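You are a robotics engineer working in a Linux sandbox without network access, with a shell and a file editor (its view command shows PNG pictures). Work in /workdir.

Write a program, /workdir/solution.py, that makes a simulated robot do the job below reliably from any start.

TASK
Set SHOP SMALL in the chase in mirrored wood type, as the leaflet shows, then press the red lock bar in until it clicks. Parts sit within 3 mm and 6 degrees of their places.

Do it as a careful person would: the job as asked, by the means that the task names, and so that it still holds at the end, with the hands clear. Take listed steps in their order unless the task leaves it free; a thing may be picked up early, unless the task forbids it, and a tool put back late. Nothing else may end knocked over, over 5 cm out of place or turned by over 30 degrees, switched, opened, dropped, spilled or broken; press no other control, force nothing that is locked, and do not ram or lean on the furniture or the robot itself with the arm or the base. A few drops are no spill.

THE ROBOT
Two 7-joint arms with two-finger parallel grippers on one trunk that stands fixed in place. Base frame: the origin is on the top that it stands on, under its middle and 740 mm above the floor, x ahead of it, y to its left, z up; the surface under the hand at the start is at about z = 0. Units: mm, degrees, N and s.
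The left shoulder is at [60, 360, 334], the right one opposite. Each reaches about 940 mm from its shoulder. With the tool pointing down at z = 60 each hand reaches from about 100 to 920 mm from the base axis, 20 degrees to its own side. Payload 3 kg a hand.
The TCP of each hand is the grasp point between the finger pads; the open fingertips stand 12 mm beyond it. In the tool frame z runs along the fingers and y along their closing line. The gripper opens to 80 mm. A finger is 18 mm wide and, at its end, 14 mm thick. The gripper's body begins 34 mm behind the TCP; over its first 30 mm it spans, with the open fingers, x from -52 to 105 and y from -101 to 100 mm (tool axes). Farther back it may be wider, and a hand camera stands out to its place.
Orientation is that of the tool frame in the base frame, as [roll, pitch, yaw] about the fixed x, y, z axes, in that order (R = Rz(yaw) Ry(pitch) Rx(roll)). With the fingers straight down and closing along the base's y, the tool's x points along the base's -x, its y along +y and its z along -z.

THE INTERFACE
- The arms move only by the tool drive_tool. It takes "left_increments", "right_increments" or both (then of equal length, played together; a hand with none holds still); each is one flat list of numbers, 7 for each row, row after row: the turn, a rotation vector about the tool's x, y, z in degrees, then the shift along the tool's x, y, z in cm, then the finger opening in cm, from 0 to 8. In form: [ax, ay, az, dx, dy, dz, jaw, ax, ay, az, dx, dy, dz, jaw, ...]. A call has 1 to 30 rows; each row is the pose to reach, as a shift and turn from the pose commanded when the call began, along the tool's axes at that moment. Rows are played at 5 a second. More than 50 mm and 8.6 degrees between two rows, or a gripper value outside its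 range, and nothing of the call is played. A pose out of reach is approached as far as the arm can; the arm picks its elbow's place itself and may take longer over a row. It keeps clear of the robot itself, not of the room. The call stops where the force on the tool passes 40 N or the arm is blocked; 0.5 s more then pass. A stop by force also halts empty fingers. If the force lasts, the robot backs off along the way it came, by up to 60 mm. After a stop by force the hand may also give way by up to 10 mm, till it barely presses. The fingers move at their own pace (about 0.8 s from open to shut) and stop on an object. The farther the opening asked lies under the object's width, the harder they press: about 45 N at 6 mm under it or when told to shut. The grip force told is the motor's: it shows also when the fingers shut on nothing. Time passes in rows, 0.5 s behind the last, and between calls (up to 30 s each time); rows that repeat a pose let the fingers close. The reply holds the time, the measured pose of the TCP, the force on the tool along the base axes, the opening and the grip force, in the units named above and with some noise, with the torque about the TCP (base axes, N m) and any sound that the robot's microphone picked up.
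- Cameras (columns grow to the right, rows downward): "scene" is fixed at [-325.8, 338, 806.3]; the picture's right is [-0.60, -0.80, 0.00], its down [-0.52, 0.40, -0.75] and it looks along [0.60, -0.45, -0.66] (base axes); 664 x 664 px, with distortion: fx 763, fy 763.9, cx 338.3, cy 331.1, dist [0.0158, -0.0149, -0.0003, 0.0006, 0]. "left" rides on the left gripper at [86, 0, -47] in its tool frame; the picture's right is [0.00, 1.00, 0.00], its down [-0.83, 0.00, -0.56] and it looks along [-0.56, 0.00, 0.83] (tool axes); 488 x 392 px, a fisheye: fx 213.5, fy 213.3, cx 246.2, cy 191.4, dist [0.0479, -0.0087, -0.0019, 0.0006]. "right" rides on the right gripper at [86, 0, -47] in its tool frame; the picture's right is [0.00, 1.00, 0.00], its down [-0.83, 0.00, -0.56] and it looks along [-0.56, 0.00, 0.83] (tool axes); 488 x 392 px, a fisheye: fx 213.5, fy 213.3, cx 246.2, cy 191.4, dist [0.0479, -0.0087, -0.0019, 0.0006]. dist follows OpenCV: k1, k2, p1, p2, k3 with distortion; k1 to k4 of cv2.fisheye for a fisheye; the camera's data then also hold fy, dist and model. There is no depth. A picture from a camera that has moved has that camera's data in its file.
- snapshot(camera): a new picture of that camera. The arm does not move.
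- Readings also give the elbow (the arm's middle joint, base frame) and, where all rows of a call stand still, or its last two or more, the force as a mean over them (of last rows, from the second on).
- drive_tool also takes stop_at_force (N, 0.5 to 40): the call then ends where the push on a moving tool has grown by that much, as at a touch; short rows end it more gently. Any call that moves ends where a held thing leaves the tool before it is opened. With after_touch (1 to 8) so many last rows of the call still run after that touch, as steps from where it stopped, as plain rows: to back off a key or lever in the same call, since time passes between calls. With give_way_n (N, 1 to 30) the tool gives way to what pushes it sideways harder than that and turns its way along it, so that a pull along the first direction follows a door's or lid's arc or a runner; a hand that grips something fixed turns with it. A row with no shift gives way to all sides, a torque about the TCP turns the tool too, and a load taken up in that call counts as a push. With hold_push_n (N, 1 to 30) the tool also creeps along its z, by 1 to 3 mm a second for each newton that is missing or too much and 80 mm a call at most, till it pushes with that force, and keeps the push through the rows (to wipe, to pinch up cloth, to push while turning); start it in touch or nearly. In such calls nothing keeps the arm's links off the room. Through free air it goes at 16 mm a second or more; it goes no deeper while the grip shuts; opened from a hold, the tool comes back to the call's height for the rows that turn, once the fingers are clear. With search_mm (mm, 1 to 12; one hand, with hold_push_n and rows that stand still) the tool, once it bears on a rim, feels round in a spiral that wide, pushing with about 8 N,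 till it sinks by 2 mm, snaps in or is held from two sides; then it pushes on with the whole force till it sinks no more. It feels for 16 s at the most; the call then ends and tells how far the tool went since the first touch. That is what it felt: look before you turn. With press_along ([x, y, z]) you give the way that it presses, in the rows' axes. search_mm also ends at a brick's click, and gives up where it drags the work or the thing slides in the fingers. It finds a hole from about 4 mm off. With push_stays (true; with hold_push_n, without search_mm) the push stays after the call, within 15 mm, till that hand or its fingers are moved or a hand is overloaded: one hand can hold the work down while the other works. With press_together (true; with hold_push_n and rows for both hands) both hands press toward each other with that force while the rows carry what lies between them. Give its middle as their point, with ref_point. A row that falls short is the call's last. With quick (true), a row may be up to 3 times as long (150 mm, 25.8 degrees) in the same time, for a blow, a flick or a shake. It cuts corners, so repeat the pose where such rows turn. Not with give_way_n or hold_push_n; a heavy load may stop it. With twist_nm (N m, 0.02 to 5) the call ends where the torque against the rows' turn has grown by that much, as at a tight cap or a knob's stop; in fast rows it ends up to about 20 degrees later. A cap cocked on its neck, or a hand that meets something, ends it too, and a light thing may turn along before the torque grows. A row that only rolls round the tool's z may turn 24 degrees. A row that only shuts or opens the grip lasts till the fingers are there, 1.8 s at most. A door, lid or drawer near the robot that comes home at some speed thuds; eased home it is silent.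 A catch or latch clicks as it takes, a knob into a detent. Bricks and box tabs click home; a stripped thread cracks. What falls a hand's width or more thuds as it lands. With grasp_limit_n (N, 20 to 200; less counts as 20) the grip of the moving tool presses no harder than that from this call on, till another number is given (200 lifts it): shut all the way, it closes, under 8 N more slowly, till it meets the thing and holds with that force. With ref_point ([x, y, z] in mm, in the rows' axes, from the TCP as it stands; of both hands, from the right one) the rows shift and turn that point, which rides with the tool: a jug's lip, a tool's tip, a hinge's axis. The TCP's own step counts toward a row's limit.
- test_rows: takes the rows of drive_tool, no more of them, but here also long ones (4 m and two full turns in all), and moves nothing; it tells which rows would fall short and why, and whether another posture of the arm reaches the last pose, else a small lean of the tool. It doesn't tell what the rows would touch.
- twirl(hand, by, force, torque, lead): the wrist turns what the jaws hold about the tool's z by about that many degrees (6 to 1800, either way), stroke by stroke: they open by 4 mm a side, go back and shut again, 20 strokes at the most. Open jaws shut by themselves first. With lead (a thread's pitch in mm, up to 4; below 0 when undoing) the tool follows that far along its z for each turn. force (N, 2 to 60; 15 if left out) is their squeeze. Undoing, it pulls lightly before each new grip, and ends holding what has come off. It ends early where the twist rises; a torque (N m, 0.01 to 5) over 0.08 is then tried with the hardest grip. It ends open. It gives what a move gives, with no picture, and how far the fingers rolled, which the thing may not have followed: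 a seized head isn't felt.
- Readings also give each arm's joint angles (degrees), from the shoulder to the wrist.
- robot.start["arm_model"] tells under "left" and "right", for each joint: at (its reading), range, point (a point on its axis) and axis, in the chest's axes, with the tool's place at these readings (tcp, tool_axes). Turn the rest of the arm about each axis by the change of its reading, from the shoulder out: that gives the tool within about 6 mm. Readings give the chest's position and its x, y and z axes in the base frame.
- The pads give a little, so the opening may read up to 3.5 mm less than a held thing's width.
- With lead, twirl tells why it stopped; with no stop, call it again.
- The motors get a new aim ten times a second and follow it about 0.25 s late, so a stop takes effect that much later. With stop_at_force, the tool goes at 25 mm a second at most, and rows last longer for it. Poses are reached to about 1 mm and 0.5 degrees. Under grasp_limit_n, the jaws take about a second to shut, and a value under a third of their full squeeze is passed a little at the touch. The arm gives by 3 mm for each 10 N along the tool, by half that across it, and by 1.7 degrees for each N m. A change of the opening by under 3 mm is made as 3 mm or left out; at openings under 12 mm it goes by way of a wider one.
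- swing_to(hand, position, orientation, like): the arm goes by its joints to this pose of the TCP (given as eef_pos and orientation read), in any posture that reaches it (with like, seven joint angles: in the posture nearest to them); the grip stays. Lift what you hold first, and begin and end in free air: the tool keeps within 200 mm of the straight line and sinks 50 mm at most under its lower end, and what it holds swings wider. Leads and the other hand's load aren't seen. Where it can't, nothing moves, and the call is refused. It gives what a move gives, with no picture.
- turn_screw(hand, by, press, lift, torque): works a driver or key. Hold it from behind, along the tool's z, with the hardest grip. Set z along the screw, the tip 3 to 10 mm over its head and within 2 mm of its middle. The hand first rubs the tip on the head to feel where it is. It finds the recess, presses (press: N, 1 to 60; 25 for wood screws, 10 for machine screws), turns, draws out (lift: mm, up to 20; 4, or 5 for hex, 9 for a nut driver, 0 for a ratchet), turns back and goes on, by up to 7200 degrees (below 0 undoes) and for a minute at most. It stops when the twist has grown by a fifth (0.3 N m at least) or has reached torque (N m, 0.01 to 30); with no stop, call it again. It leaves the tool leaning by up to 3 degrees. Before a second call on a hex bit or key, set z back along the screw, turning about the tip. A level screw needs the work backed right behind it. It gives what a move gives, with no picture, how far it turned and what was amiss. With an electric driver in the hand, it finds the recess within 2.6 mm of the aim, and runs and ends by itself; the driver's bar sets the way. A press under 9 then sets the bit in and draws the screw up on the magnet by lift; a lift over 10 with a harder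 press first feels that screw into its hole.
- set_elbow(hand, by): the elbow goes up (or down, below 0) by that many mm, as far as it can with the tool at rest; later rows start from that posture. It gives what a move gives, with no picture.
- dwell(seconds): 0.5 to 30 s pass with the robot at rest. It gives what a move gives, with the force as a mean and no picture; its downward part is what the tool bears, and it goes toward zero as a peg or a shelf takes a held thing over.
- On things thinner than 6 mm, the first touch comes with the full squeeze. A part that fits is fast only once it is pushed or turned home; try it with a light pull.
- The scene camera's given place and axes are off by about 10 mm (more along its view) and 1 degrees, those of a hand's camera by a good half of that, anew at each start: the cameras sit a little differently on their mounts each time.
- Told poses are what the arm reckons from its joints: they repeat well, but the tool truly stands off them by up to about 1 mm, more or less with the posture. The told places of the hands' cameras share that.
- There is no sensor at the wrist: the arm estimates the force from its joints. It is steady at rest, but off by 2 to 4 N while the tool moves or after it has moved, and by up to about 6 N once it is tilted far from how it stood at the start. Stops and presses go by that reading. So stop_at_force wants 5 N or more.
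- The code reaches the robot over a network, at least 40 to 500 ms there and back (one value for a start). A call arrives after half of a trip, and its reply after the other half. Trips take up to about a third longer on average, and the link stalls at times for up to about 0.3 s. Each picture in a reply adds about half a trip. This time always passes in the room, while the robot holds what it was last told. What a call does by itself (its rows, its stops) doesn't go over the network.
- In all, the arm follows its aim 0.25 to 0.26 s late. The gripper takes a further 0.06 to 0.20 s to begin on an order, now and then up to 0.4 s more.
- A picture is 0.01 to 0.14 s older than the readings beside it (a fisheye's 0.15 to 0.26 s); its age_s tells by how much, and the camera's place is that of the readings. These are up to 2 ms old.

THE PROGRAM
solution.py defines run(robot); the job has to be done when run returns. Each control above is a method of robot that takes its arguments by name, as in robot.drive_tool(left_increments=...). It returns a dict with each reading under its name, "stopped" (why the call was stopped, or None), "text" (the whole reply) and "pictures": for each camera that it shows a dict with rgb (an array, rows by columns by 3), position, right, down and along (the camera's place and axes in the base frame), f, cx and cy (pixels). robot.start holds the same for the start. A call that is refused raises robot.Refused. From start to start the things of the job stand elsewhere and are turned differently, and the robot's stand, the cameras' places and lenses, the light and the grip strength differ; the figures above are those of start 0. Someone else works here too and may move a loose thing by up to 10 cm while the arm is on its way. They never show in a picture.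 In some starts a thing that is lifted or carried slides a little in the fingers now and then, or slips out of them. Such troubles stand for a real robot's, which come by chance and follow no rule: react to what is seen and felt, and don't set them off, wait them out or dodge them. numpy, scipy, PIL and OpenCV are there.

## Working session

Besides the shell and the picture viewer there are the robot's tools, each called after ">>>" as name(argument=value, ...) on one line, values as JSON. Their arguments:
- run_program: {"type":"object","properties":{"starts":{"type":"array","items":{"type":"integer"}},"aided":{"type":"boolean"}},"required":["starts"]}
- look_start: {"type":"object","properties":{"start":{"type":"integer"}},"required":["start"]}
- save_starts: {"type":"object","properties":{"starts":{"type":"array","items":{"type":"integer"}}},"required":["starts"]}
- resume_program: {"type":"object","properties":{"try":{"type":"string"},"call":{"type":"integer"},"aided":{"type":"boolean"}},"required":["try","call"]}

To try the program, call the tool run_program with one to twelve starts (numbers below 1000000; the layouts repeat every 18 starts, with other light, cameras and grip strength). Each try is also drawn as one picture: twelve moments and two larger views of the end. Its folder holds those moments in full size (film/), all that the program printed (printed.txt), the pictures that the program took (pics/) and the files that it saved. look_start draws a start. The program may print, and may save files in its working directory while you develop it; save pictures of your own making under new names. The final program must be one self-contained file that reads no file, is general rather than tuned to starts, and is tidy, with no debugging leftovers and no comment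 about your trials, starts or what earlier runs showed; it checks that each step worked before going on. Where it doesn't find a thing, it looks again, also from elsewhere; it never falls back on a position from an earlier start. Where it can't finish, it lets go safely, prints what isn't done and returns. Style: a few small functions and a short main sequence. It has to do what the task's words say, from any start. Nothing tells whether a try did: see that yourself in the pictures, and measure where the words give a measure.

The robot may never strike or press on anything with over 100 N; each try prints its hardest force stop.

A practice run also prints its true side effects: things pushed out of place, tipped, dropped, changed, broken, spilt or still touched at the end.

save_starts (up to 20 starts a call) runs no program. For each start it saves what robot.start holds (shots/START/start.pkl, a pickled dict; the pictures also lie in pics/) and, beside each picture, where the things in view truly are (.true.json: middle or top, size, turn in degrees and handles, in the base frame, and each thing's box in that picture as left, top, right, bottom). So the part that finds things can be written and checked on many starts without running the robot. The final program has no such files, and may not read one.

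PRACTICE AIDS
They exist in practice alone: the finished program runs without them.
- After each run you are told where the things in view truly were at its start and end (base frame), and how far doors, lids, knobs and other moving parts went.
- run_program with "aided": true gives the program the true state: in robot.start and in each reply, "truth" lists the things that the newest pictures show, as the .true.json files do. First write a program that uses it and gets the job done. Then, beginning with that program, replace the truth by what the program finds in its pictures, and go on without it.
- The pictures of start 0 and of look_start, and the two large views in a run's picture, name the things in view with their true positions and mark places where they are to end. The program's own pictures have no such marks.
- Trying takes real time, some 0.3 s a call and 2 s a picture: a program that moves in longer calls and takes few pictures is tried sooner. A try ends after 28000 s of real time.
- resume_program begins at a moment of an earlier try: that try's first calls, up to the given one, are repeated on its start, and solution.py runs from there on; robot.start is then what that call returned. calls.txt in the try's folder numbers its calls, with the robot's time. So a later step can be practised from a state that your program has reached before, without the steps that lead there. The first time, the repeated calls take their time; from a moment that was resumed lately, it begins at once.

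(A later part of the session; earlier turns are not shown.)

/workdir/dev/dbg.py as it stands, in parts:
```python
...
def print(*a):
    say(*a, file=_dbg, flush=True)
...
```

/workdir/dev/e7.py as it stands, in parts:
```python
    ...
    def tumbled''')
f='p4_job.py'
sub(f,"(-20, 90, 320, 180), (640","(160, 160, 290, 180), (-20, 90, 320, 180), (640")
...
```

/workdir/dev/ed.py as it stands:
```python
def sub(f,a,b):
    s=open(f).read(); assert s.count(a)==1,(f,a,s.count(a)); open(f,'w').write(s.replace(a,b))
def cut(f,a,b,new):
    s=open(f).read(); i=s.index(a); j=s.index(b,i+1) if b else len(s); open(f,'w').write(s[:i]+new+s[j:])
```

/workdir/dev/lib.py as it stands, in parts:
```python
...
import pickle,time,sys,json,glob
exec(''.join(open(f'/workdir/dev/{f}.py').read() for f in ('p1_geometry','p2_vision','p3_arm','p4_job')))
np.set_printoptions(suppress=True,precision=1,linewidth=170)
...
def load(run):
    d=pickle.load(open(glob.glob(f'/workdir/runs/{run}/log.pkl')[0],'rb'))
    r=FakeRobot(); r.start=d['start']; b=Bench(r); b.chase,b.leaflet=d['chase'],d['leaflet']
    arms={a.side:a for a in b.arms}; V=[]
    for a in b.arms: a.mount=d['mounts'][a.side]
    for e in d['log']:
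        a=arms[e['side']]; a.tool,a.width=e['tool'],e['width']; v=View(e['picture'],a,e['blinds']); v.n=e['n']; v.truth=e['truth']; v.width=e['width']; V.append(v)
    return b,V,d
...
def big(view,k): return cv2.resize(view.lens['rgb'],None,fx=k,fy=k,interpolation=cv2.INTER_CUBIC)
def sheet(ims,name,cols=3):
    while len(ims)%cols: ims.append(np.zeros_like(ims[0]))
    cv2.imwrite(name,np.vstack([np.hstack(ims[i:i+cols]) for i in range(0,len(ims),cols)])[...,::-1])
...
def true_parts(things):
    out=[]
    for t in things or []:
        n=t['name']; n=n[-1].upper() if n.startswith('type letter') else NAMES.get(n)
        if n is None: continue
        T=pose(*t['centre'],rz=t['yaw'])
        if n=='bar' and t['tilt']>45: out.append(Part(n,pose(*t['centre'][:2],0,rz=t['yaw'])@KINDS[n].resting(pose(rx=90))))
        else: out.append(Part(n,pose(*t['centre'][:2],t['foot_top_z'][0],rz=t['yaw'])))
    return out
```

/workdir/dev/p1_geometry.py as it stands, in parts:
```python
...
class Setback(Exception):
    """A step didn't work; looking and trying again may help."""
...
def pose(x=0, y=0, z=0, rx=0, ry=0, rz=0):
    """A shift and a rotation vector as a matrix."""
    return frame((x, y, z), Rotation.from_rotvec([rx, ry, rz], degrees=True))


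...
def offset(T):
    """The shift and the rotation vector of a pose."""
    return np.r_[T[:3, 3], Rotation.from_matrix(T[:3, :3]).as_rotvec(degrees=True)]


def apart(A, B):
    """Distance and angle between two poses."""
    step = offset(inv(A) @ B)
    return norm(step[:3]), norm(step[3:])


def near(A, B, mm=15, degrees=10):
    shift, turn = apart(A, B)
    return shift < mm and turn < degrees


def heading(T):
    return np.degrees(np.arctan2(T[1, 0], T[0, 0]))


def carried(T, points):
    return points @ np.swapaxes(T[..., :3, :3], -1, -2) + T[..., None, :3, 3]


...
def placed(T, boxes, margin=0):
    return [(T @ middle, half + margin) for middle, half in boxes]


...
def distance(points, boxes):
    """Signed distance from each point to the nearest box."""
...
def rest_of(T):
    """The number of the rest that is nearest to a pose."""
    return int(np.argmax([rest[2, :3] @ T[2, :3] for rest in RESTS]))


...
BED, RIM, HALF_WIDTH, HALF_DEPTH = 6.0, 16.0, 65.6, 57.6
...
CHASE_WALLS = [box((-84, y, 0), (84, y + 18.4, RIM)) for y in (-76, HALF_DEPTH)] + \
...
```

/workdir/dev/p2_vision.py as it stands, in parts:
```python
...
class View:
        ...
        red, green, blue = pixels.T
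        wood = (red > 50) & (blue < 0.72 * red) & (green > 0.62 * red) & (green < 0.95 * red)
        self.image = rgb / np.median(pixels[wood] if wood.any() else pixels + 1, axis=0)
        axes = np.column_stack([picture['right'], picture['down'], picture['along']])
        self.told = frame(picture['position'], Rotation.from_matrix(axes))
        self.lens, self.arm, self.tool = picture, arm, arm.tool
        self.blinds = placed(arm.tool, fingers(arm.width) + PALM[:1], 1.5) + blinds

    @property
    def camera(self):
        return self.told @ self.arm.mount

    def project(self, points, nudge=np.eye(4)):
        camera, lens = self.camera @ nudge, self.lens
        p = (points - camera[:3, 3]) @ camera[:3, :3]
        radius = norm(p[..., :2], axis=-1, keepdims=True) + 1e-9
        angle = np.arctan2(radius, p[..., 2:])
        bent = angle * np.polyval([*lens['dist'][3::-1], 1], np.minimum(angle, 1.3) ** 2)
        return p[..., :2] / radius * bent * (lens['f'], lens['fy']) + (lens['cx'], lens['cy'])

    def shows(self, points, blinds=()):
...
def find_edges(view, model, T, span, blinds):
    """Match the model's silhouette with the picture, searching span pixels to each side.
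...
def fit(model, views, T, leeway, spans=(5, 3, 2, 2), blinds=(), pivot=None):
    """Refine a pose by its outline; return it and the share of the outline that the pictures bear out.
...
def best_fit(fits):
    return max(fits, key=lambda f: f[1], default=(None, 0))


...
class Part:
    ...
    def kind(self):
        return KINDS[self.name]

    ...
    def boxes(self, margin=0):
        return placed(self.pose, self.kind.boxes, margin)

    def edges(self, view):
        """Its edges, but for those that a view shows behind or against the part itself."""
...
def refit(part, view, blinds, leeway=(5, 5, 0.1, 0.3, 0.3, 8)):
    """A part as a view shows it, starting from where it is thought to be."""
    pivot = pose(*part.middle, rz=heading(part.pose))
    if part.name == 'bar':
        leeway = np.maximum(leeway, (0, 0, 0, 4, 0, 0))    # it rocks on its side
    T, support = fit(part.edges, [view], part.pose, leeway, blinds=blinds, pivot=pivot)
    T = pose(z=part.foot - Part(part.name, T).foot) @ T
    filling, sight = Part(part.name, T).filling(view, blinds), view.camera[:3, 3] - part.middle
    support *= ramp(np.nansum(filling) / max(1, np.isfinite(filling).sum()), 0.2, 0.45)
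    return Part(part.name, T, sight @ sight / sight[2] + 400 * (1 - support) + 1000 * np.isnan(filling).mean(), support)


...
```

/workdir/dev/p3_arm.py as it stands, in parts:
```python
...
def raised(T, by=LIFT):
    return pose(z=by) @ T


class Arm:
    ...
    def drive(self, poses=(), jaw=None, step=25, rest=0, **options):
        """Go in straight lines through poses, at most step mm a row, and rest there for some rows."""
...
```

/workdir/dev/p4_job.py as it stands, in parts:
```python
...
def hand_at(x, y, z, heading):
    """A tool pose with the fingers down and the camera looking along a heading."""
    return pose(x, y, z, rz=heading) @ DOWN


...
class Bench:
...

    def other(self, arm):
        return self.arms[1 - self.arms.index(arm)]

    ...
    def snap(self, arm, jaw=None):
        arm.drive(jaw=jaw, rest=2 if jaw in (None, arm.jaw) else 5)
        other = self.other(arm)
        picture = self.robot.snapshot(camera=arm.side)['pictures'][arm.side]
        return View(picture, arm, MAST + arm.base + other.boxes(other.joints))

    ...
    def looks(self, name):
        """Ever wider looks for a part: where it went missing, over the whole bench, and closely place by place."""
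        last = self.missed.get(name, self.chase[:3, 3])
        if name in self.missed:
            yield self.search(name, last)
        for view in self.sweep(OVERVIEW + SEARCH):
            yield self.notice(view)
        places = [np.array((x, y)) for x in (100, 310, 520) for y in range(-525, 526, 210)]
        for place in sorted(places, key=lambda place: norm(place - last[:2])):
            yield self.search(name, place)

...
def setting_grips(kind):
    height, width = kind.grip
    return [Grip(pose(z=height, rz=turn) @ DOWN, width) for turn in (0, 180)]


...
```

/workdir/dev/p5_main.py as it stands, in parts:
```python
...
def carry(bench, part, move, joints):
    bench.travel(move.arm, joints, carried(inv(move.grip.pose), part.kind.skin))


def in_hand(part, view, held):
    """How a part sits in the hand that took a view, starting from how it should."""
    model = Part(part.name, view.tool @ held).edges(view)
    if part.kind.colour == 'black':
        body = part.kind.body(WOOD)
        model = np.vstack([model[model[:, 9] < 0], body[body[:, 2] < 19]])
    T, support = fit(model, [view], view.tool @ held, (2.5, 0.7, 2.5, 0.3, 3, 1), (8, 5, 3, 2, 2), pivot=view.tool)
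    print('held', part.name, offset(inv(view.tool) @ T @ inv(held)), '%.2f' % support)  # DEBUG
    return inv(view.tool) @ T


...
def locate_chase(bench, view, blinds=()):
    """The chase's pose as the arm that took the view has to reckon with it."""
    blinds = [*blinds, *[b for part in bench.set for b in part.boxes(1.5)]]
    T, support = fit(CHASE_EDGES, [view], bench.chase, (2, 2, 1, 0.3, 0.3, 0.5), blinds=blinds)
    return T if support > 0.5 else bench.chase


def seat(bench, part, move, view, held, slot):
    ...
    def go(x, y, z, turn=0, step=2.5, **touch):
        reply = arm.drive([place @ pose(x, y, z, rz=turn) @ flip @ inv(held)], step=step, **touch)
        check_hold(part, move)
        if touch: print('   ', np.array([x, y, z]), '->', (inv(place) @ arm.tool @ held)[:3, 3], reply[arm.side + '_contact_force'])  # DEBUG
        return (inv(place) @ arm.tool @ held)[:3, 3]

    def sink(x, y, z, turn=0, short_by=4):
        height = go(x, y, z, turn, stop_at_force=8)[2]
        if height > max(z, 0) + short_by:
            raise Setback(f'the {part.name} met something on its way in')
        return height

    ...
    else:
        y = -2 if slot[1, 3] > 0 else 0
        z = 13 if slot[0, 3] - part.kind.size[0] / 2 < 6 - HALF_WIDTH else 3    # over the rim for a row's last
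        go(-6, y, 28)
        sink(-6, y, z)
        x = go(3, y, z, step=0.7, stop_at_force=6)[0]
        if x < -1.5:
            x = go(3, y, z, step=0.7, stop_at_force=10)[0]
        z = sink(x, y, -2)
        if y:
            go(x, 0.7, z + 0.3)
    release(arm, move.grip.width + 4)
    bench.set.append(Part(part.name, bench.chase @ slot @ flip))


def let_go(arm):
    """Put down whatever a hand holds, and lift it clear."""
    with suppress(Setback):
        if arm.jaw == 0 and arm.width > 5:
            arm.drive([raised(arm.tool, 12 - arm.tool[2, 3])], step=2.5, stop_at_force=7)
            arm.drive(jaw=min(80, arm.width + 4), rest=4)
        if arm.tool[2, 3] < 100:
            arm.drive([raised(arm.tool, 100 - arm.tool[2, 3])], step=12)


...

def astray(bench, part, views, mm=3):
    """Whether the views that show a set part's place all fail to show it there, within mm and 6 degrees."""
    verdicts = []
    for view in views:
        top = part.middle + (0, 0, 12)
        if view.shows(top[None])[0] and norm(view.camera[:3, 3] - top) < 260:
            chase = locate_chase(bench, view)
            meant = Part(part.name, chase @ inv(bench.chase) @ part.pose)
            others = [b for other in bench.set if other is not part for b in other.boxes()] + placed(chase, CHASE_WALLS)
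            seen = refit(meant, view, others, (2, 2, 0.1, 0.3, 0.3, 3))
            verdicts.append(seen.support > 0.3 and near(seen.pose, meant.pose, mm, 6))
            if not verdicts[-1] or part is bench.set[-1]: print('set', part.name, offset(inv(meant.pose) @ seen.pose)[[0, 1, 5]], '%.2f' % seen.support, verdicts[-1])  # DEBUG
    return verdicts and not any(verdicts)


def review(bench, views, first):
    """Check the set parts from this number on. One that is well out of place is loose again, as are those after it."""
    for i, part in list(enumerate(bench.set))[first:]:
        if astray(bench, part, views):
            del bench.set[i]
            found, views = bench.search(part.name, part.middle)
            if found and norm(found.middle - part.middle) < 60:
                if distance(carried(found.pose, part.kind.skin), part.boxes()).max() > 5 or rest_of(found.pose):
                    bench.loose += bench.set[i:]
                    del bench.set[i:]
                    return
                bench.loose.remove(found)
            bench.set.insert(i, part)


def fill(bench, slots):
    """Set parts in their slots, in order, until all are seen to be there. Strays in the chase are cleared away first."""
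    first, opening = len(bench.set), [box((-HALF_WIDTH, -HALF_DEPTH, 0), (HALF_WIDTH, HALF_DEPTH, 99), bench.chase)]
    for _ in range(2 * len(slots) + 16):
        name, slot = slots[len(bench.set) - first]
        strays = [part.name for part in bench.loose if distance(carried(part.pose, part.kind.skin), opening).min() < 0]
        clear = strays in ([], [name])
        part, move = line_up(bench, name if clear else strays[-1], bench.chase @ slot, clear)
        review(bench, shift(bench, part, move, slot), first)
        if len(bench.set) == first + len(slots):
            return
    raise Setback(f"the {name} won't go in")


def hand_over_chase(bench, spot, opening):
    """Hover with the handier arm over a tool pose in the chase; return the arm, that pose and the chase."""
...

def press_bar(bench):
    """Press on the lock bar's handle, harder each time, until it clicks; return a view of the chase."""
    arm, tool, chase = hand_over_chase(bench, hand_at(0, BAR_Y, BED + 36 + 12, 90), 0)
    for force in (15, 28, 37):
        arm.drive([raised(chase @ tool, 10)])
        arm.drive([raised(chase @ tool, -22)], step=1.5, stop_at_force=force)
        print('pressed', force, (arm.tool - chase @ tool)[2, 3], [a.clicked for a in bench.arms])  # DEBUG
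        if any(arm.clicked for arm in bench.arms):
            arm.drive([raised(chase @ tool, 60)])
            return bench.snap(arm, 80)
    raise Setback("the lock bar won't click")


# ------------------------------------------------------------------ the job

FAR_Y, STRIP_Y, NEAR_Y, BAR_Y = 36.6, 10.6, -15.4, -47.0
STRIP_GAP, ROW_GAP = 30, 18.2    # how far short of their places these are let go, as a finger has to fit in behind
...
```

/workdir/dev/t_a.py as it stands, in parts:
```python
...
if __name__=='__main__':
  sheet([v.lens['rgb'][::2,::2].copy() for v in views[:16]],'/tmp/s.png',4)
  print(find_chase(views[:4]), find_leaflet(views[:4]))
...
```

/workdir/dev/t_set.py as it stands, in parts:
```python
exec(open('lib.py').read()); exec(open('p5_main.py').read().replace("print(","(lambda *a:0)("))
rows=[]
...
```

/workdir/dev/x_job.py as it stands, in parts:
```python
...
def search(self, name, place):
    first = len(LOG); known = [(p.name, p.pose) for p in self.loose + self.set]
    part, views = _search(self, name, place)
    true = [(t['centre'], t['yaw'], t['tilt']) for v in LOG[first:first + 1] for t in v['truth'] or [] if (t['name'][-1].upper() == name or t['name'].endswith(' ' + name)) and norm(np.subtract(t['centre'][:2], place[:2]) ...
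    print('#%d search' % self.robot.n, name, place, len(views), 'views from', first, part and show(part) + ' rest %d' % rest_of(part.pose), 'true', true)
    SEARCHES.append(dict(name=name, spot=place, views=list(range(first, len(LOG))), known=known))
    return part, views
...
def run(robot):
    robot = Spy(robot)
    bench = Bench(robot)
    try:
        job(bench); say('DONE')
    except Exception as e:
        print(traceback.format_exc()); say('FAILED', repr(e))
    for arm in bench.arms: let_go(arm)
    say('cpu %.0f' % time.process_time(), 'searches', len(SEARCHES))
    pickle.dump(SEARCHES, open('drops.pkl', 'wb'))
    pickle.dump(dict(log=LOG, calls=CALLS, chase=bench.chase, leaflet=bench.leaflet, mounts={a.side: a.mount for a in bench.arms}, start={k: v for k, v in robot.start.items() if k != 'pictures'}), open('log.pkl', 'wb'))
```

```bash
cd /workdir/dev; python - <<'E'
from ed import *
# in-hand
cut('p5_main.py',"    T, support = fit(model, [view], view.tool @ held, (2.5, 0.7","    print('held'","""    T, support = best_fit(fit(model, [view], raised(view.tool @ held, -slid), (2.5, 0.7, 2.5, 0.3, 0.5, 1), (8, 5, 3, 2, 2),
                              pivot=view.tool) for slid in (0, 5))
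""")
# sink
cut('p5_main.py',"    def sink(x, y, z, turn=0, short_by=4):","    if part.name == 'bar':","""    def sink(x, y, z, turn=0, short_by=4, ease=0):
        height = go(x, y, z, turn, stop_at_force=8)[2]
        if height > max(z, 0) + short_by:
            go(x - ease, y, height + 1, turn)    # off its neighbour, so as not to lift that too
            raise Setback(f'the {part.name} met something on its way in')
        return height

""")
sub('p5_main.py',"z = sink(x, y, -2)","z = sink(x, y, -2, ease=2)")
# recover
cut('p5_main.py',"    if arm.jaw == 0 and arm.width > 5:\n        with suppress(Setback):\n            arm.drive([raised(arm.tool)], step=12)","    let_go(arm)\n    return bench.search","""    with suppress(Setback):
        arm.drive(rest=4)
        if arm.jaw == 0 and arm.width > 5:
            arm.drive([raised(arm.tool)], step=12)
            carry(bench, part, move, move.start)
""")
cut('p5_main.py',"def astray(","def fill(",'''def astray(bench, part, views, mm=3):
    """Whether most of the views that show a set part's place fail to show it there, within mm and 6 degrees."""
    verdicts = []
    for view in views:
        if norm(view.camera[:3, 3] - part.middle) < 270:
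            chase = locate_chase(bench, view)
            meant = Part(part.name, chase @ inv(bench.chase) @ part.pose)
            others = [b for other in bench.set if other is not part for b in other.boxes()] + placed(chase, CHASE_WALLS)
            if len(find_edges(view, meant.edges(view), meant.pose, 2, others)[0]) >= 20:
                seen = refit(meant, view, others, (2, 2, 0.1, 0.3, 0.3, 3))
                verdicts.append(seen.support > (0.3 if part.name == 'strip' else 0.4) and near(seen.pose, meant.pose, mm, 6))
                if not verdicts[-1] or part is bench.set[-1]: print('set', part.name, offset(inv(meant.pose) @ seen.pose)[[0, 1, 5]], '%.2f' % seen.support, verdicts[-1])  # DEBUG
    return 2 * sum(verdicts) < len(verdicts)


def review(bench, views, first):
    """Check the set parts from this number on. One that is well out of place is loose again, as are those after it."""
    for i, part in list(enumerate(bench.set))[first:]:
        if astray(bench, part, views):
            del bench.set[i]
            found, views = bench.search(part.name, part.middle)
            close = found and distance(carried(found.pose, part.kind.skin), part.boxes()).max() < 5 and not rest_of(found.pose)
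            if not close and astray(bench, part, views):
                bench.loose += bench.set[i:]
                del bench.set[i:]
                return
            bench.loose = [other for other in bench.loose if norm(other.middle - part.middle) > 25]
            bench.set.insert(i, part)


''')
cut('p5_main.py',"def press_bar(","# ------------------------------------------------------------------ the job",'''def press_bar(bench):
    """Press on the lock bar's handle, a millimetre at a time, until it clicks; return a view of the chase."""
    for _ in range(3):
        arm, tool, chase = hand_over_chase(bench, hand_at(0, BAR_Y, BED + 36 + 12, 90), 0)
        arm.drive([raised(chase @ tool, 10)], step=12)
        for _ in range(25):
            if arm.drive([raised(arm.tool, -1)], step=0.6)['stopped'] or bench.clicked:
                break
        print('pressed', _, (arm.tool - chase @ tool)[2, 3], bench.robot.last[arm.side + '_contact_force'], bench.clicked)  # DEBUG
        arm.drive([raised(chase @ tool, 60)])
        if bench.clicked:
            return bench.snap(arm, 80)
    raise Setback("the lock bar won't click")


''')
sub('p4_job.py',"""    def other(self, arm):""","""    @property
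    def clicked(self):
        return any(arm.clicked for arm in self.arms)

    def other(self, arm):""")
sub('p4_job.py',"""            yield self.search(name, last)
""","""            part, _ = self.search(name, last)
            if part and norm((part.middle - last)[:2]) < 5:
                part.doubt = 0    # it was there all along
            yield
""")
E
grep -n "if not verdicts\[-1\]" p5_main.py | cut -c1-60; ./mk.sh p1_geometry.py p2_vision.py p3_arm.py p4_job.py p5_main.py dbg.py x_job.py
cat > t_c.py <<'E'
exec(open('lib.py').read()); exec(open('p5_main.py').read())
for r,idx in (('029_start11',[59]),('030_start20',[41,44]),('029_start2',[14,17]),('029_start13',[29,63]),('029_start7',[34,46]),('030_start26',[74,64,36+5])):
    b,V,d=load(r)
    for i in idx:
        v=V[i]
        c=[t for t in v.truth or [] if norm(np.subtract(t['centre'],v.tool[:3,3]))<25 and t['centre'][2]>30]
        if not c: continue
        t=true_parts(c)[0]; k=t.kind
        true=np.array([*c[0]['centre'][:2],c[0]['foot_top_z'][0]+k.size[2]/2])
        print(r,i,'true slip',(true-v.tool[:3,3])@v.tool[:3,:3]-(0,0,k.grip[0]-k.size[2]/2))
        for g in setting_grips(k): in_hand(t,v,inv(g.pose))
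E
python t_c.py
```

```text
187:                if not verdicts[-1] or part is bench.set
built
029_start11 59 true slip [1.6 0.4 4.9]
held S [ 1.  -0.4  4.6 -0.  -0.3  0.6] 0.93
held S [ 1.  -0.4  4.6 -0.  -0.3  0.6] 0.93
030_start20 41 true slip [0.  0.3 5.1]
held A [ 1.7  0.2  1.9 -0.   0.   0.2] 0.39
held A [-0.5 -0.3  4.9 -0.1 -0.3 -0.1] 0.73
030_start20 44 true slip [-1.1  0.2  1.1]
held L [-0.9  0.1 -0.   0.  -0.  -0.2] 0.46
held L [-2.1  0.2  1.4  0.  -0.4 -0.4] 0.70
029_start2 14 true slip [0.5 0.8 4.1]
held H [ 1.1  0.1  3.7 -0.2 -0.3  0.5] 0.86
held H [ 1.1  0.1  3.7 -0.2 -0.3  0.5] 0.86
029_start2 17 true slip [-14.5  -0.9   1.6]
held O [-0.1 -0.  -0.6  0.   0.  -0.1] 0.10
held O [-0.1 -0.  -0.6  0.   0.  -0.1] 0.10
029_start13 29 true slip [ 2.5 -0.3  3.7]
held block [ 1.6  0.5  2.3 -0.1 -0.2  0.4] 0.71
held block [ 1.6  0.5  2.3 -0.1 -0.2  0.4] 0.71
029_start13 63 true slip [ 2.  -0.5  2.7]
held L [ 0.1  0.6  2.4 -0.  -0.1  0.6] 0.76
held L [ 5.  -0.3 -2.   0.   0.3  0.1] 0.58
029_start7 34 true slip [-3.1 -0.4  0.1]
held P [-1.4  0.2  1.5 -0.1 -0.1  1. ] 0.64
held P [-1.   0.3  1.3 -0.  -0.4  0.5] 0.70
029_start7 46 true slip [-1.  -0.   2.9]
held block [ 1.3  0.6  4.  -0.1 -0.1  0.7] 0.68
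held block [ 1.3  0.6  4.  -0.1 -0.1  0.7] 0.68
030_start26 74 true slip [ 0.5 -0.3 -0.1]
held L [ 0.2  0.7  0.2  0.  -0.2  0.1] 0.67
held L [-4.   0.   4.3  0.  -0.2 -0.2] 0.59
030_start26 64 true slip [-1.3  0.2  1. ]
held L [-2.5  0.2  1.   0.  -0.1 -0.5] 0.62
held L [ 1.  -0.3  8.4  0.  -0.  -0. ] 0.39
```

```bash
cd /workdir/dev; cat > t_c.py <<'E'
exec(open('lib.py').read()); exec(open('p5_main.py').read().replace("print(","(lambda *a:0)("))
E=[]
for r in sorted(glob.glob('/workdir/runs/0[23][089]_*/log.pkl')):
    r=r.split('/')[-2]
    if r[:3]=='020': continue
    b,V,d=load(r)
    for i,v in enumerate(V):
        if v.width>70 or v.width<5 or v.tool[2,2]>-0.999 or norm(v.tool[:2,3]-b.chase[:2,3])>75: continue
        c=[t for t in v.truth or [] if norm(np.subtract(t['centre'],v.tool[:3,3]))<25 and t['centre'][2]>30]
        if not c or not true_parts(c): continue
        t=true_parts(c)[0]; k=t.kind
        true=np.array([*c[0]['centre'][:2],c[0]['foot_top_z'][0]+k.size[2]/2])
        # which way round: the one the plan would have
        hs=[inv(g.pose) for g in setting_grips(k)]
        h=min(hs,key=lambda h:apart(v.tool@h,b.chase)[1])
        T=v.tool@in_hand(t,v,h); e=(Part(t.name,T).middle-true)@v.tool[:3,:3]
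        E.append((t.name,*e))
        if abs(e).max()>2.2: print(r,i,t.name,e,'slip',(true-v.tool[:3,3])@v.tool[:3,:3]-(0,0,k.grip[0]-k.size[2]/2))
np.set_printoptions(precision=2)
for n in KINDS:
    A=np.array([r[1:] for r in E if r[0]==n]); print(n,len(A),A.mean(0),A.std(0))
E
python t_c.py
```

```text
028_start16 55 bar [ 0.9  0.9 -2.3] slip [-1.5 -0.7  0.8]
028_start4 54 bar [ 4.2  1.1 -1.4] slip [-1.  -0.5  0.6]
029_start15 97 bar [ 2.5  0.  -0.2] slip [-2.2  0.1  0.7]
029_start7 46 block [2.2 0.6 1.1] slip [-1.  -0.   2.9]
029_start7 53 strip [1.9 0.2 2.7] slip [ 0.4  0.1 -0.4]
030_start23 55 bar [ 2.6 -0.  -1.2] slip [-1.5  0.2  1.1]
030_start24 57 A [-2.2  0.8  1. ] slip [ 0.8 -0.4 -1. ]
030_start24 74 bar [ 0.6  0.3 -2.8] slip [-1.1  0.3  1.1]
S 66 [-0.21  0.03 -0.2 ] [0.63 0.45 0.41]
H 33 [ 0.06  0.15 -0.19] [0.42 0.47 0.48]
O 33 [-0.2   0.13 -0.02] [0.48 0.47 0.39]
P 32 [ 0.23  0.04 -0.47] [0.54 0.48 0.48]
M 30 [-0.49  0.07  0.04] [0.62 0.39 0.43]
A 30 [-0.68  0.22 -0.02] [0.7  0.51 0.48]
L 68 [-0.12  0.14 -0.12] [0.7  0.53 0.66]
block 31 [-0.38  0.15 -0.5 ] [1.02 0.55 0.69]
strip 30 [ 0.07  0.12 -0.57] [0.65 0.45 0.82]
bar 27 [ 0.8   0.28 -0.56] [1.07 0.46 0.86]
```

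```bash
cd /workdir/dev; cat > t_c.py <<'E'
exec(open('lib.py').read()); exec(open('p5_main.py').read())
ims=[]
for r,i in (('028_start4',54),('029_start15',97),('030_start23',55),('030_start24',74),('028_start16',55)):
    b,V,d=load(r); v=V[i]
    c=[t for t in v.truth or [] if t['name']=='lock bar']; t=true_parts(c)[0]; print(r,c[0]['centre'],c[0]['foot_top_z'],v.tool[:3,3])
    h=min([inv(g.pose) for g in setting_grips(t.kind)],key=lambda h:apart(v.tool@h,b.chase)[1])
    T=v.tool@in_hand(t,v,h)
    p=Part('bar',T)
    im=big(v,2)
    pts,pix,out=find_edges(v,p.edges(v),T,2,[])
    for a,q,o in zip(v.project(carried(T,pts)),pix,out):
        ok=np.isfinite(q).all() and abs((a-q)@o)<.8
        cv2.circle(im,tuple(((a+.5)*2).astype(int).tolist()),1,(0,255,0) if ok else (0,0,255),-1)
    ims.append(im[60:660,330:660])
sheet(ims,'/tmp/s.png',5)
E
python t_c.py
```

```text
028_start4 [284.0, -49.0, 57.0] [39.0, 75.0] [283.5 -50.   77.1]
held bar [ 3.1  0.5 -0.8 -0.1  0.3 -0.2] 0.70
029_start15 [283.0, -152.0, 57.0] [39.0, 75.0] [ 282.9 -149.8   77.2]
held bar [ 0.3  0.1  0.5 -0.   0.1  0.3] 0.66
030_start23 [333.0, -2.0, 57.0] [39.0, 76.0] [332.8  -0.5  77.6]
held bar [ 1.1  0.1 -0.1 -0.3  0.2  0.5] 0.78
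030_start24 [282.0, -49.0, 57.0] [39.0, 76.0] [282.3 -50.   77.6]
held bar [-0.4  0.5 -1.7 -0.2 -0.  -0.3] 0.75
028_start16 [333.0, 101.0, 58.0] [39.0, 76.0] [332.3  99.6  77.3]
held bar [-0.8  0.2 -1.5 -0.1  0.6 -0.1] 0.58
```

View /tmp/s.png

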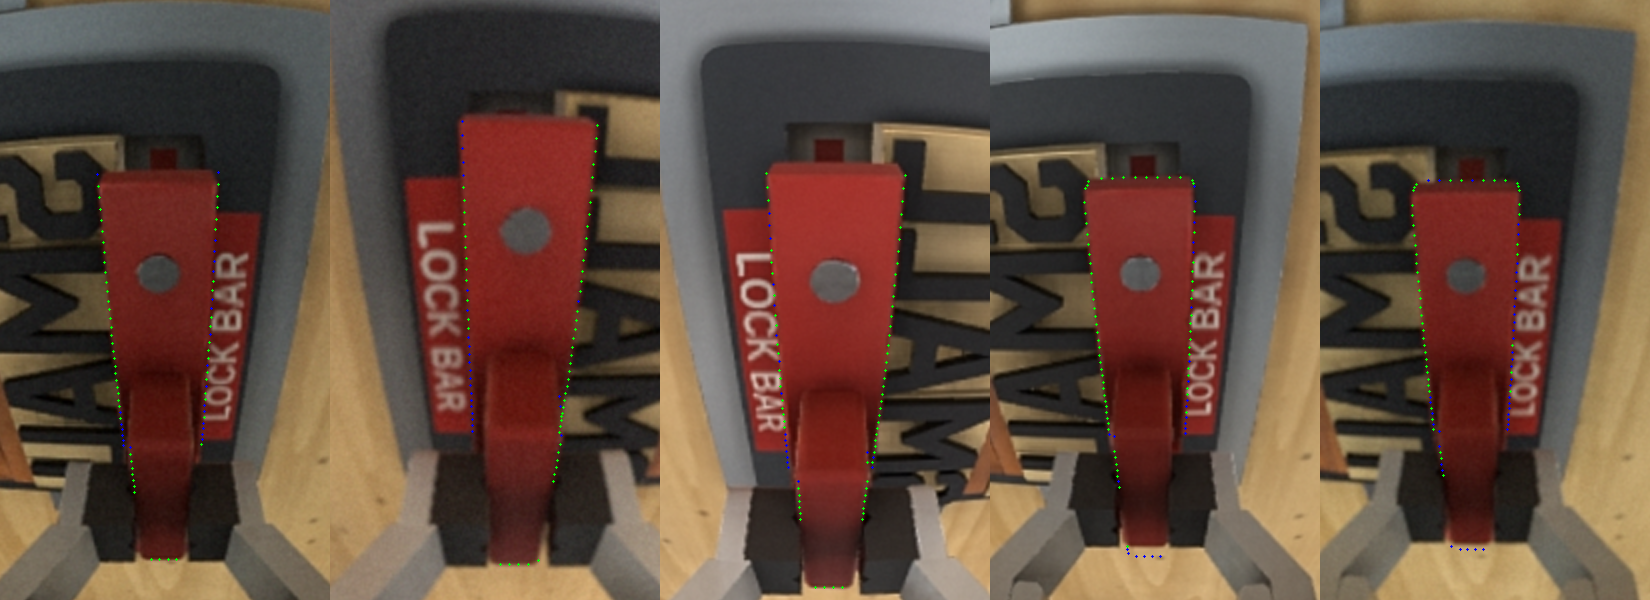

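```bash
cd /workdir/dev; cat > t_acc.py <<'E'
src=open('lib.py').read().replace("open(f'/workdir/dev/{f}.py').read()","open(f'/workdir/dev/{f}.py').read().replace('facing.max(0) > 0.25','facing.max(0) > '+sys.argv[1])")
exec(src); exec(open('p5_main.py').read().replace("print(","(lambda *a:0)("))
E=[];H=[]
for r in sorted(glob.glob('/workdir/runs/0[23][089]_*/log.pkl')):
    r=r.split('/')[-2]
    if r[:3]=='020' or r=='029_start7': continue
    b,V,d=load(r)
    for i,v in enumerate(V):
        if v.tool[2,2]>-0.999: continue
        if v.width>70:
            if v.tool[2,3]>85: continue
            c=[t for t in v.truth or [] if norm(np.subtract(t['centre'][:2],v.tool[:2,3]))<8 and t['centre'][2]<20 and t['tilt']<2 and t['foot_top_z'][0]<1]
            if not c or not true_parts(c): continue
            t=true_parts(c)[0]
            if t.kind.colour=='black' and not t.kind.either_way: t=max((refit(Part(t.name,t.pose@pose(rz=a)),v,[]) for a in (0,180)),key=lambda p:p.support); t=Part(t.name,pose(*c[0]['centre'][:2],0,rz=heading(t.pose)))
            p=refit(Part(t.name,pose(1,-1)@t.pose),v,[])
            H.append((t.name,*((p.middle-t.middle)@v.tool[:3,:3])[:2],p.support)); continue
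        if v.width<5 or norm(v.tool[:2,3]-b.chase[:2,3])>75: continue
        c=[t for t in v.truth or [] if norm(np.subtract(t['centre'],v.tool[:3,3]))<25 and t['centre'][2]>30]
        if not c or not true_parts(c): continue
        t=true_parts(c)[0]; k=t.kind
        true=np.array([*c[0]['centre'][:2],c[0]['foot_top_z'][0]+k.size[2]/2])
        h=min([inv(g.pose) for g in setting_grips(k)],key=lambda h:apart(v.tool@h,b.chase)[1])
        T=v.tool@in_hand(t,v,h); e=(Part(t.name,T).middle-true)@v.tool[:3,:3]
        E.append((t.name,*e))
np.set_printoptions(precision=2)
for n in KINDS:
    A=np.array([r[1:] for r in E if r[0]==n]); B=np.array([r[1:] for r in H if r[0]==n]); print(n,'held',len(A),A.mean(0),A.std(0),abs(A).max(0),'hover',len(B),B.mean(0),B.std(0))
E
export OMP_NUM_THREADS=1 OPENBLAS_NUM_THREADS=1; python t_acc.py 0.25 > /tmp/a.txt & python t_acc.py 0.03 > /tmp/c.txt; wait; cat /tmp/a.txt; echo; cat /tmp/c.txt
```

```text
S held 64 [-0.23  0.01 -0.23] [0.62 0.43 0.35] [1.95 1.18 1.03] hover 74 [0.06 0.   0.95] [0.6  0.49 0.04]
H held 32 [ 0.05  0.13 -0.19] [0.41 0.46 0.49] [1.09 1.01 1.29] hover 34 [-0.06  0.08  0.95] [0.56 0.42 0.05]
O held 32 [-0.24  0.13 -0.02] [0.44 0.48 0.4 ] [0.98 1.22 0.94] hover 39 [0.04 0.17 0.95] [0.68 0.34 0.06]
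P held 31 [ 0.17  0.01 -0.52] [0.45 0.47 0.38] [0.82 1.4  1.17] hover 39 [-0.07  0.32  0.88] [0.6  0.49 0.09]
M held 29 [-0.56  0.07  0.05] [0.52 0.4  0.43] [1.5  1.07 1.  ] hover 33 [-0.1   0.01  0.86] [0.68 0.59 0.05]
A held 29 [-0.75  0.22 -0.08] [0.59 0.52 0.36] [2.22 1.05 0.98] hover 30 [0.1  0.06 0.75] [0.49 0.52 0.04]
L held 66 [-0.15  0.13 -0.15] [0.65 0.52 0.62] [1.87 1.34 2.2 ] hover 71 [0.17 0.09 0.96] [0.56 0.56 0.08]
block held 30 [-0.47  0.13 -0.56] [0.91 0.55 0.64] [1.97 1.16 1.55] hover 45 [-0.73 -0.11  0.86] [0.59 0.48 0.09]
strip held 29 [ 0.01  0.12 -0.68] [0.57 0.46 0.55] [1.18 1.12 1.73] hover 30 [-1.04 -0.03  0.92] [0.64 0.43 0.07]
bar held 26 [ 0.75  0.26 -0.64] [1.06 0.46 0.77] [4.24 1.07 2.83] hover 26 [1.46 0.04 0.99] [0.57 0.46 0.02]

S held 64 [-0.27 -0.01 -0.19] [0.64 0.43 0.34] [2.12 1.19 0.97] hover 74 [ 0.05 -0.01  0.9 ] [0.6  0.48 0.04]
H held 32 [ 0.04  0.13 -0.19] [0.41 0.46 0.49] [1.09 1.01 1.29] hover 34 [-0.06  0.08  0.95] [0.56 0.42 0.05]
O held 32 [-0.26  0.13 -0.01] [0.42 0.48 0.4 ] [1.01 1.23 0.97] hover 39 [0.04 0.16 0.92] [0.68 0.35 0.06]
P held 31 [ 0.17  0.01 -0.52] [0.45 0.47 0.38] [0.84 1.4  1.22] hover 39 [-0.07  0.28  0.86] [0.6  0.48 0.09]
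M held 29 [-0.56  0.07  0.05] [0.52 0.4  0.43] [1.5  1.07 1.  ] hover 33 [-0.1   0.01  0.86] [0.68 0.59 0.05]
A held 29 [-0.77  0.22 -0.07] [0.62 0.53 0.37] [2.22 1.03 0.98] hover 30 [0.09 0.08 0.74] [0.49 0.52 0.03]
L held 66 [-0.1   0.1  -0.19] [0.63 0.51 0.6 ] [1.72 1.27 2.24] hover 71 [0.17 0.08 0.95] [0.56 0.55 0.08]
block held 30 [-0.47  0.13 -0.56] [0.91 0.55 0.64] [1.97 1.16 1.55] hover 45 [-0.73 -0.11  0.86] [0.59 0.48 0.09]
strip held 29 [-0.18  0.18 -0.07] [0.84 0.57 1.76] [2.21 1.88 4.45] hover 30 [-0.46 -0.03  0.89] [0.55 0.44 0.06]
bar held 26 [ 0.13  0.25 -0.54] [0.46 0.48 0.77] [1.37 1.17 2.26] hover 26 [-0.62  0.05  0.92] [0.55 0.46 0.03]
```

```bash
cd /workdir/dev; export OMP_NUM_THREADS=1 OPENBLAS_NUM_THREADS=1; python t_acc.py 0.1 > /tmp/a.txt & python t_acc.py 0.15 > /tmp/c.txt; wait; tail -4 /tmp/a.txt; echo; cat /tmp/c.txt
```

```text
L held 66 [-0.12  0.11 -0.17] [0.62 0.52 0.6 ] [1.72 1.27 2.24] hover 71 [0.17 0.08 0.95] [0.56 0.55 0.08]
block held 30 [-0.47  0.13 -0.56] [0.91 0.55 0.64] [1.97 1.16 1.55] hover 45 [-0.73 -0.11  0.86] [0.59 0.48 0.09]
strip held 29 [-0.01  0.14 -0.57] [0.55 0.44 0.91] [1.02 1.12 3.14] hover 30 [-0.46 -0.03  0.89] [0.55 0.43 0.07]
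bar held 26 [ 0.14  0.25 -0.54] [0.47 0.48 0.77] [1.37 1.17 2.26] hover 26 [-0.46  0.05  0.93] [0.89 0.46 0.03]

S held 64 [-0.24  0.   -0.22] [0.63 0.43 0.35] [2.1  1.18 0.98] hover 74 [0.06 0.   0.95] [0.6  0.48 0.04]
H held 32 [ 0.05  0.13 -0.19] [0.41 0.46 0.49] [1.09 1.01 1.29] hover 34 [-0.06  0.08  0.95] [0.56 0.42 0.05]
O held 32 [-0.24  0.12 -0.02] [0.43 0.48 0.39] [0.98 1.21 0.96] hover 39 [0.04 0.17 0.95] [0.68 0.34 0.06]
P held 31 [ 0.17  0.01 -0.52] [0.45 0.47 0.38] [0.82 1.4  1.17] hover 39 [-0.08  0.32  0.88] [0.6  0.49 0.09]
M held 29 [-0.56  0.07  0.05] [0.52 0.4  0.43] [1.5  1.07 1.  ] hover 33 [-0.1   0.01  0.86] [0.68 0.59 0.05]
A held 29 [-0.75  0.22 -0.08] [0.59 0.52 0.36] [2.22 1.05 0.98] hover 30 [0.1  0.06 0.75] [0.49 0.52 0.04]
L held 66 [-0.16  0.13 -0.15] [0.65 0.51 0.62] [1.82 1.28 2.24] hover 71 [0.17 0.09 0.96] [0.56 0.56 0.08]
block held 30 [-0.47  0.13 -0.56] [0.91 0.55 0.64] [1.97 1.16 1.55] hover 45 [-0.73 -0.11  0.86] [0.59 0.48 0.09]
strip held 29 [-0.01  0.14 -0.57] [0.55 0.44 0.91] [1.02 1.12 3.14] hover 30 [-0.5  -0.03  0.89] [0.56 0.44 0.07]
bar held 26 [ 0.21  0.25 -0.57] [0.65 0.48 0.75] [2.51 1.17 2.26] hover 26 [0.24 0.04 0.95] [1.18 0.47 0.04]
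```

```bash
cd /workdir/dev; python - <<'E'
from ed import *
sub('p2_vision.py','facing.max(0) > 0.25','facing.max(0) > 0.1')
cut('p5_main.py',"    T, support = best_fit(fit(model, [view], raised(view.tool","    print('held'","""    fits = [fit(model, [view], raised(view.tool @ held, -slid), (2.5, 0.7, 2.5, 0.3, 0.5, 1), (8, 5, 3, 2, 2), pivot=view.tool)
            for slid in (0, 5)]
    T, support = fits[int(fits[1][1] > fits[0][1] + 0.08)]
""")
E
export OMP_NUM_THREADS=1 OPENBLAS_NUM_THREADS=1; python t_acc.py 0.1 > /tmp/a.txt & python t_brown.py a | tail -5; wait; cat /tmp/a.txt; cat t_drops.py | head -40; ./mk.sh p1_geometry.py p2_vision.py p3_arm.py p4_job.py p5_main.py dbg.py x_job.py
```

```text
030_start24 8 FALSE strip(328.9,-312.6,9.0 y97.3 r844 s0.57)
030_start28 31 bar miss []
030_start28 65 bar miss []
030_start28 98 bar miss []
[('false', 2), (('bar', np.False_, 'miss'), 26), (('bar', np.False_, 'ok'), 76), (('bar', np.True_, 'miss'), 8), (('bar', np.True_, 'ok'), 70), (('block', np.False_, 'miss'), 46), (('block', np.False_, 'ok'), 75), (('block', np.True_, 'miss'), 2), (('block', np.True_, 'ok'), 97), (('strip', np.False_, 'miss'), 62), (('strip', np.False_, 'ok'), 63), (('strip', np.True_, 'miss'), 2), (('strip', np.True_, 'ok'), 49)]
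S held 64 [-0.23 -0.   -0.23] [0.63 0.43 0.34] [2.02 1.16 1.  ] hover 74 [ 0.06 -0.    0.92] [0.6  0.48 0.05]
H held 32 [ 0.07  0.13 -0.2 ] [0.4  0.46 0.48] [1.09 1.01 1.22] hover 34 [-0.06  0.08  0.95] [0.56 0.42 0.05]
O held 32 [-0.25  0.13 -0.02] [0.43 0.48 0.38] [1.01 1.23 0.97] hover 39 [0.04 0.17 0.93] [0.68 0.34 0.06]
P held 31 [ 0.22  0.01 -0.55] [0.44 0.47 0.38] [1.06 1.4  1.22] hover 39 [-0.07  0.31  0.87] [0.6  0.48 0.09]
M held 29 [-0.56  0.07  0.05] [0.52 0.4  0.43] [1.5  1.07 1.  ] hover 33 [-0.1   0.01  0.86] [0.68 0.59 0.05]
A held 29 [-0.75  0.22 -0.08] [0.59 0.52 0.36] [2.22 1.03 0.98] hover 30 [0.1  0.08 0.75] [0.48 0.51 0.03]
L held 66 [-0.07  0.1  -0.21] [0.6  0.52 0.58] [1.72 1.27 2.24] hover 71 [0.17 0.08 0.95] [0.56 0.55 0.08]
block held 30 [-0.4   0.15 -0.62] [0.86 0.53 0.62] [1.92 1.17 1.65] hover 45 [-0.73 -0.11  0.86] [0.59 0.48 0.09]
strip held 29 [ 0.05  0.11 -0.78] [0.55 0.44 0.52] [1.02 1.12 1.73] hover 30 [-0.46 -0.03  0.89] [0.55 0.43 0.07]
bar held 26 [ 0.15  0.25 -0.59] [0.48 0.48 0.82] [1.37 1.17 2.81] hover 26 [-0.46  0.05  0.93] [0.89 0.46 0.03]
exec(open('/workdir/dev/lib.py').read())
def tname(t): return t['name'][-1].upper() if t['name'].startswith('type letter') else NAMES.get(t['name'])
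def cases(pat='027*'):
    for f in sorted(glob.glob(f'/workdir/runs/{pat}/drops.pkl')):
        run=f.split('/')[-2]; b,V,d=load(run); seen=[]
        for D in pickle.load(open(f,'rb')):
            W=[V[i] for i in D['views']]
            if not W: continue
            known=[Part(n,T) for n,T in D['known']]
            ts=[t for v in W for t in v.truth or [] if tname(t)==D['name'] and all(norm(p.middle-t['centre'])>6 for p in known) and all(norm(np.subtract(s,t['centre']))>3 for s in seen)]
            t=min(ts,key=lambda t:norm(np.subtract(t['centre'][:2],D['spot'][:2])),default=None)
            yield run,b,D,W,known,t
            if t: seen.append(t['centre'])
if __name__=='__main__':
    ims=[]
    for run,b,D,W,known,t in cases():
        print(len(ims),run[4:],D['name'],len(W),t and (t['centre'],t['yaw'],t['tilt'],'moved %.0f'%norm(np.subtract(t['centre'][:2],D['spot'][:2]))))
        P=np.array([t['centre'] if t else D['spot']*(1,1,0)],float); v=min(W,key=lambda v:norm(v.camera[:3,3]-P)+1000*(not v.shows(P)[0]))
        c=v.project(P)[0].astype(int); h=70; x0,y0=np.clip(c-h,0,(488-2*h,392-2*h)); im=v.lens['rgb'][y0:y0+2*h,x0:x0+2*h].copy()
        cv2.putText(im,'%d %s'%(len(ims),D['name']),(2,12),0,.45,(255,255,255),1); ims.append(im)
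    sheet(ims,'/tmp/a.png',8)
built
```

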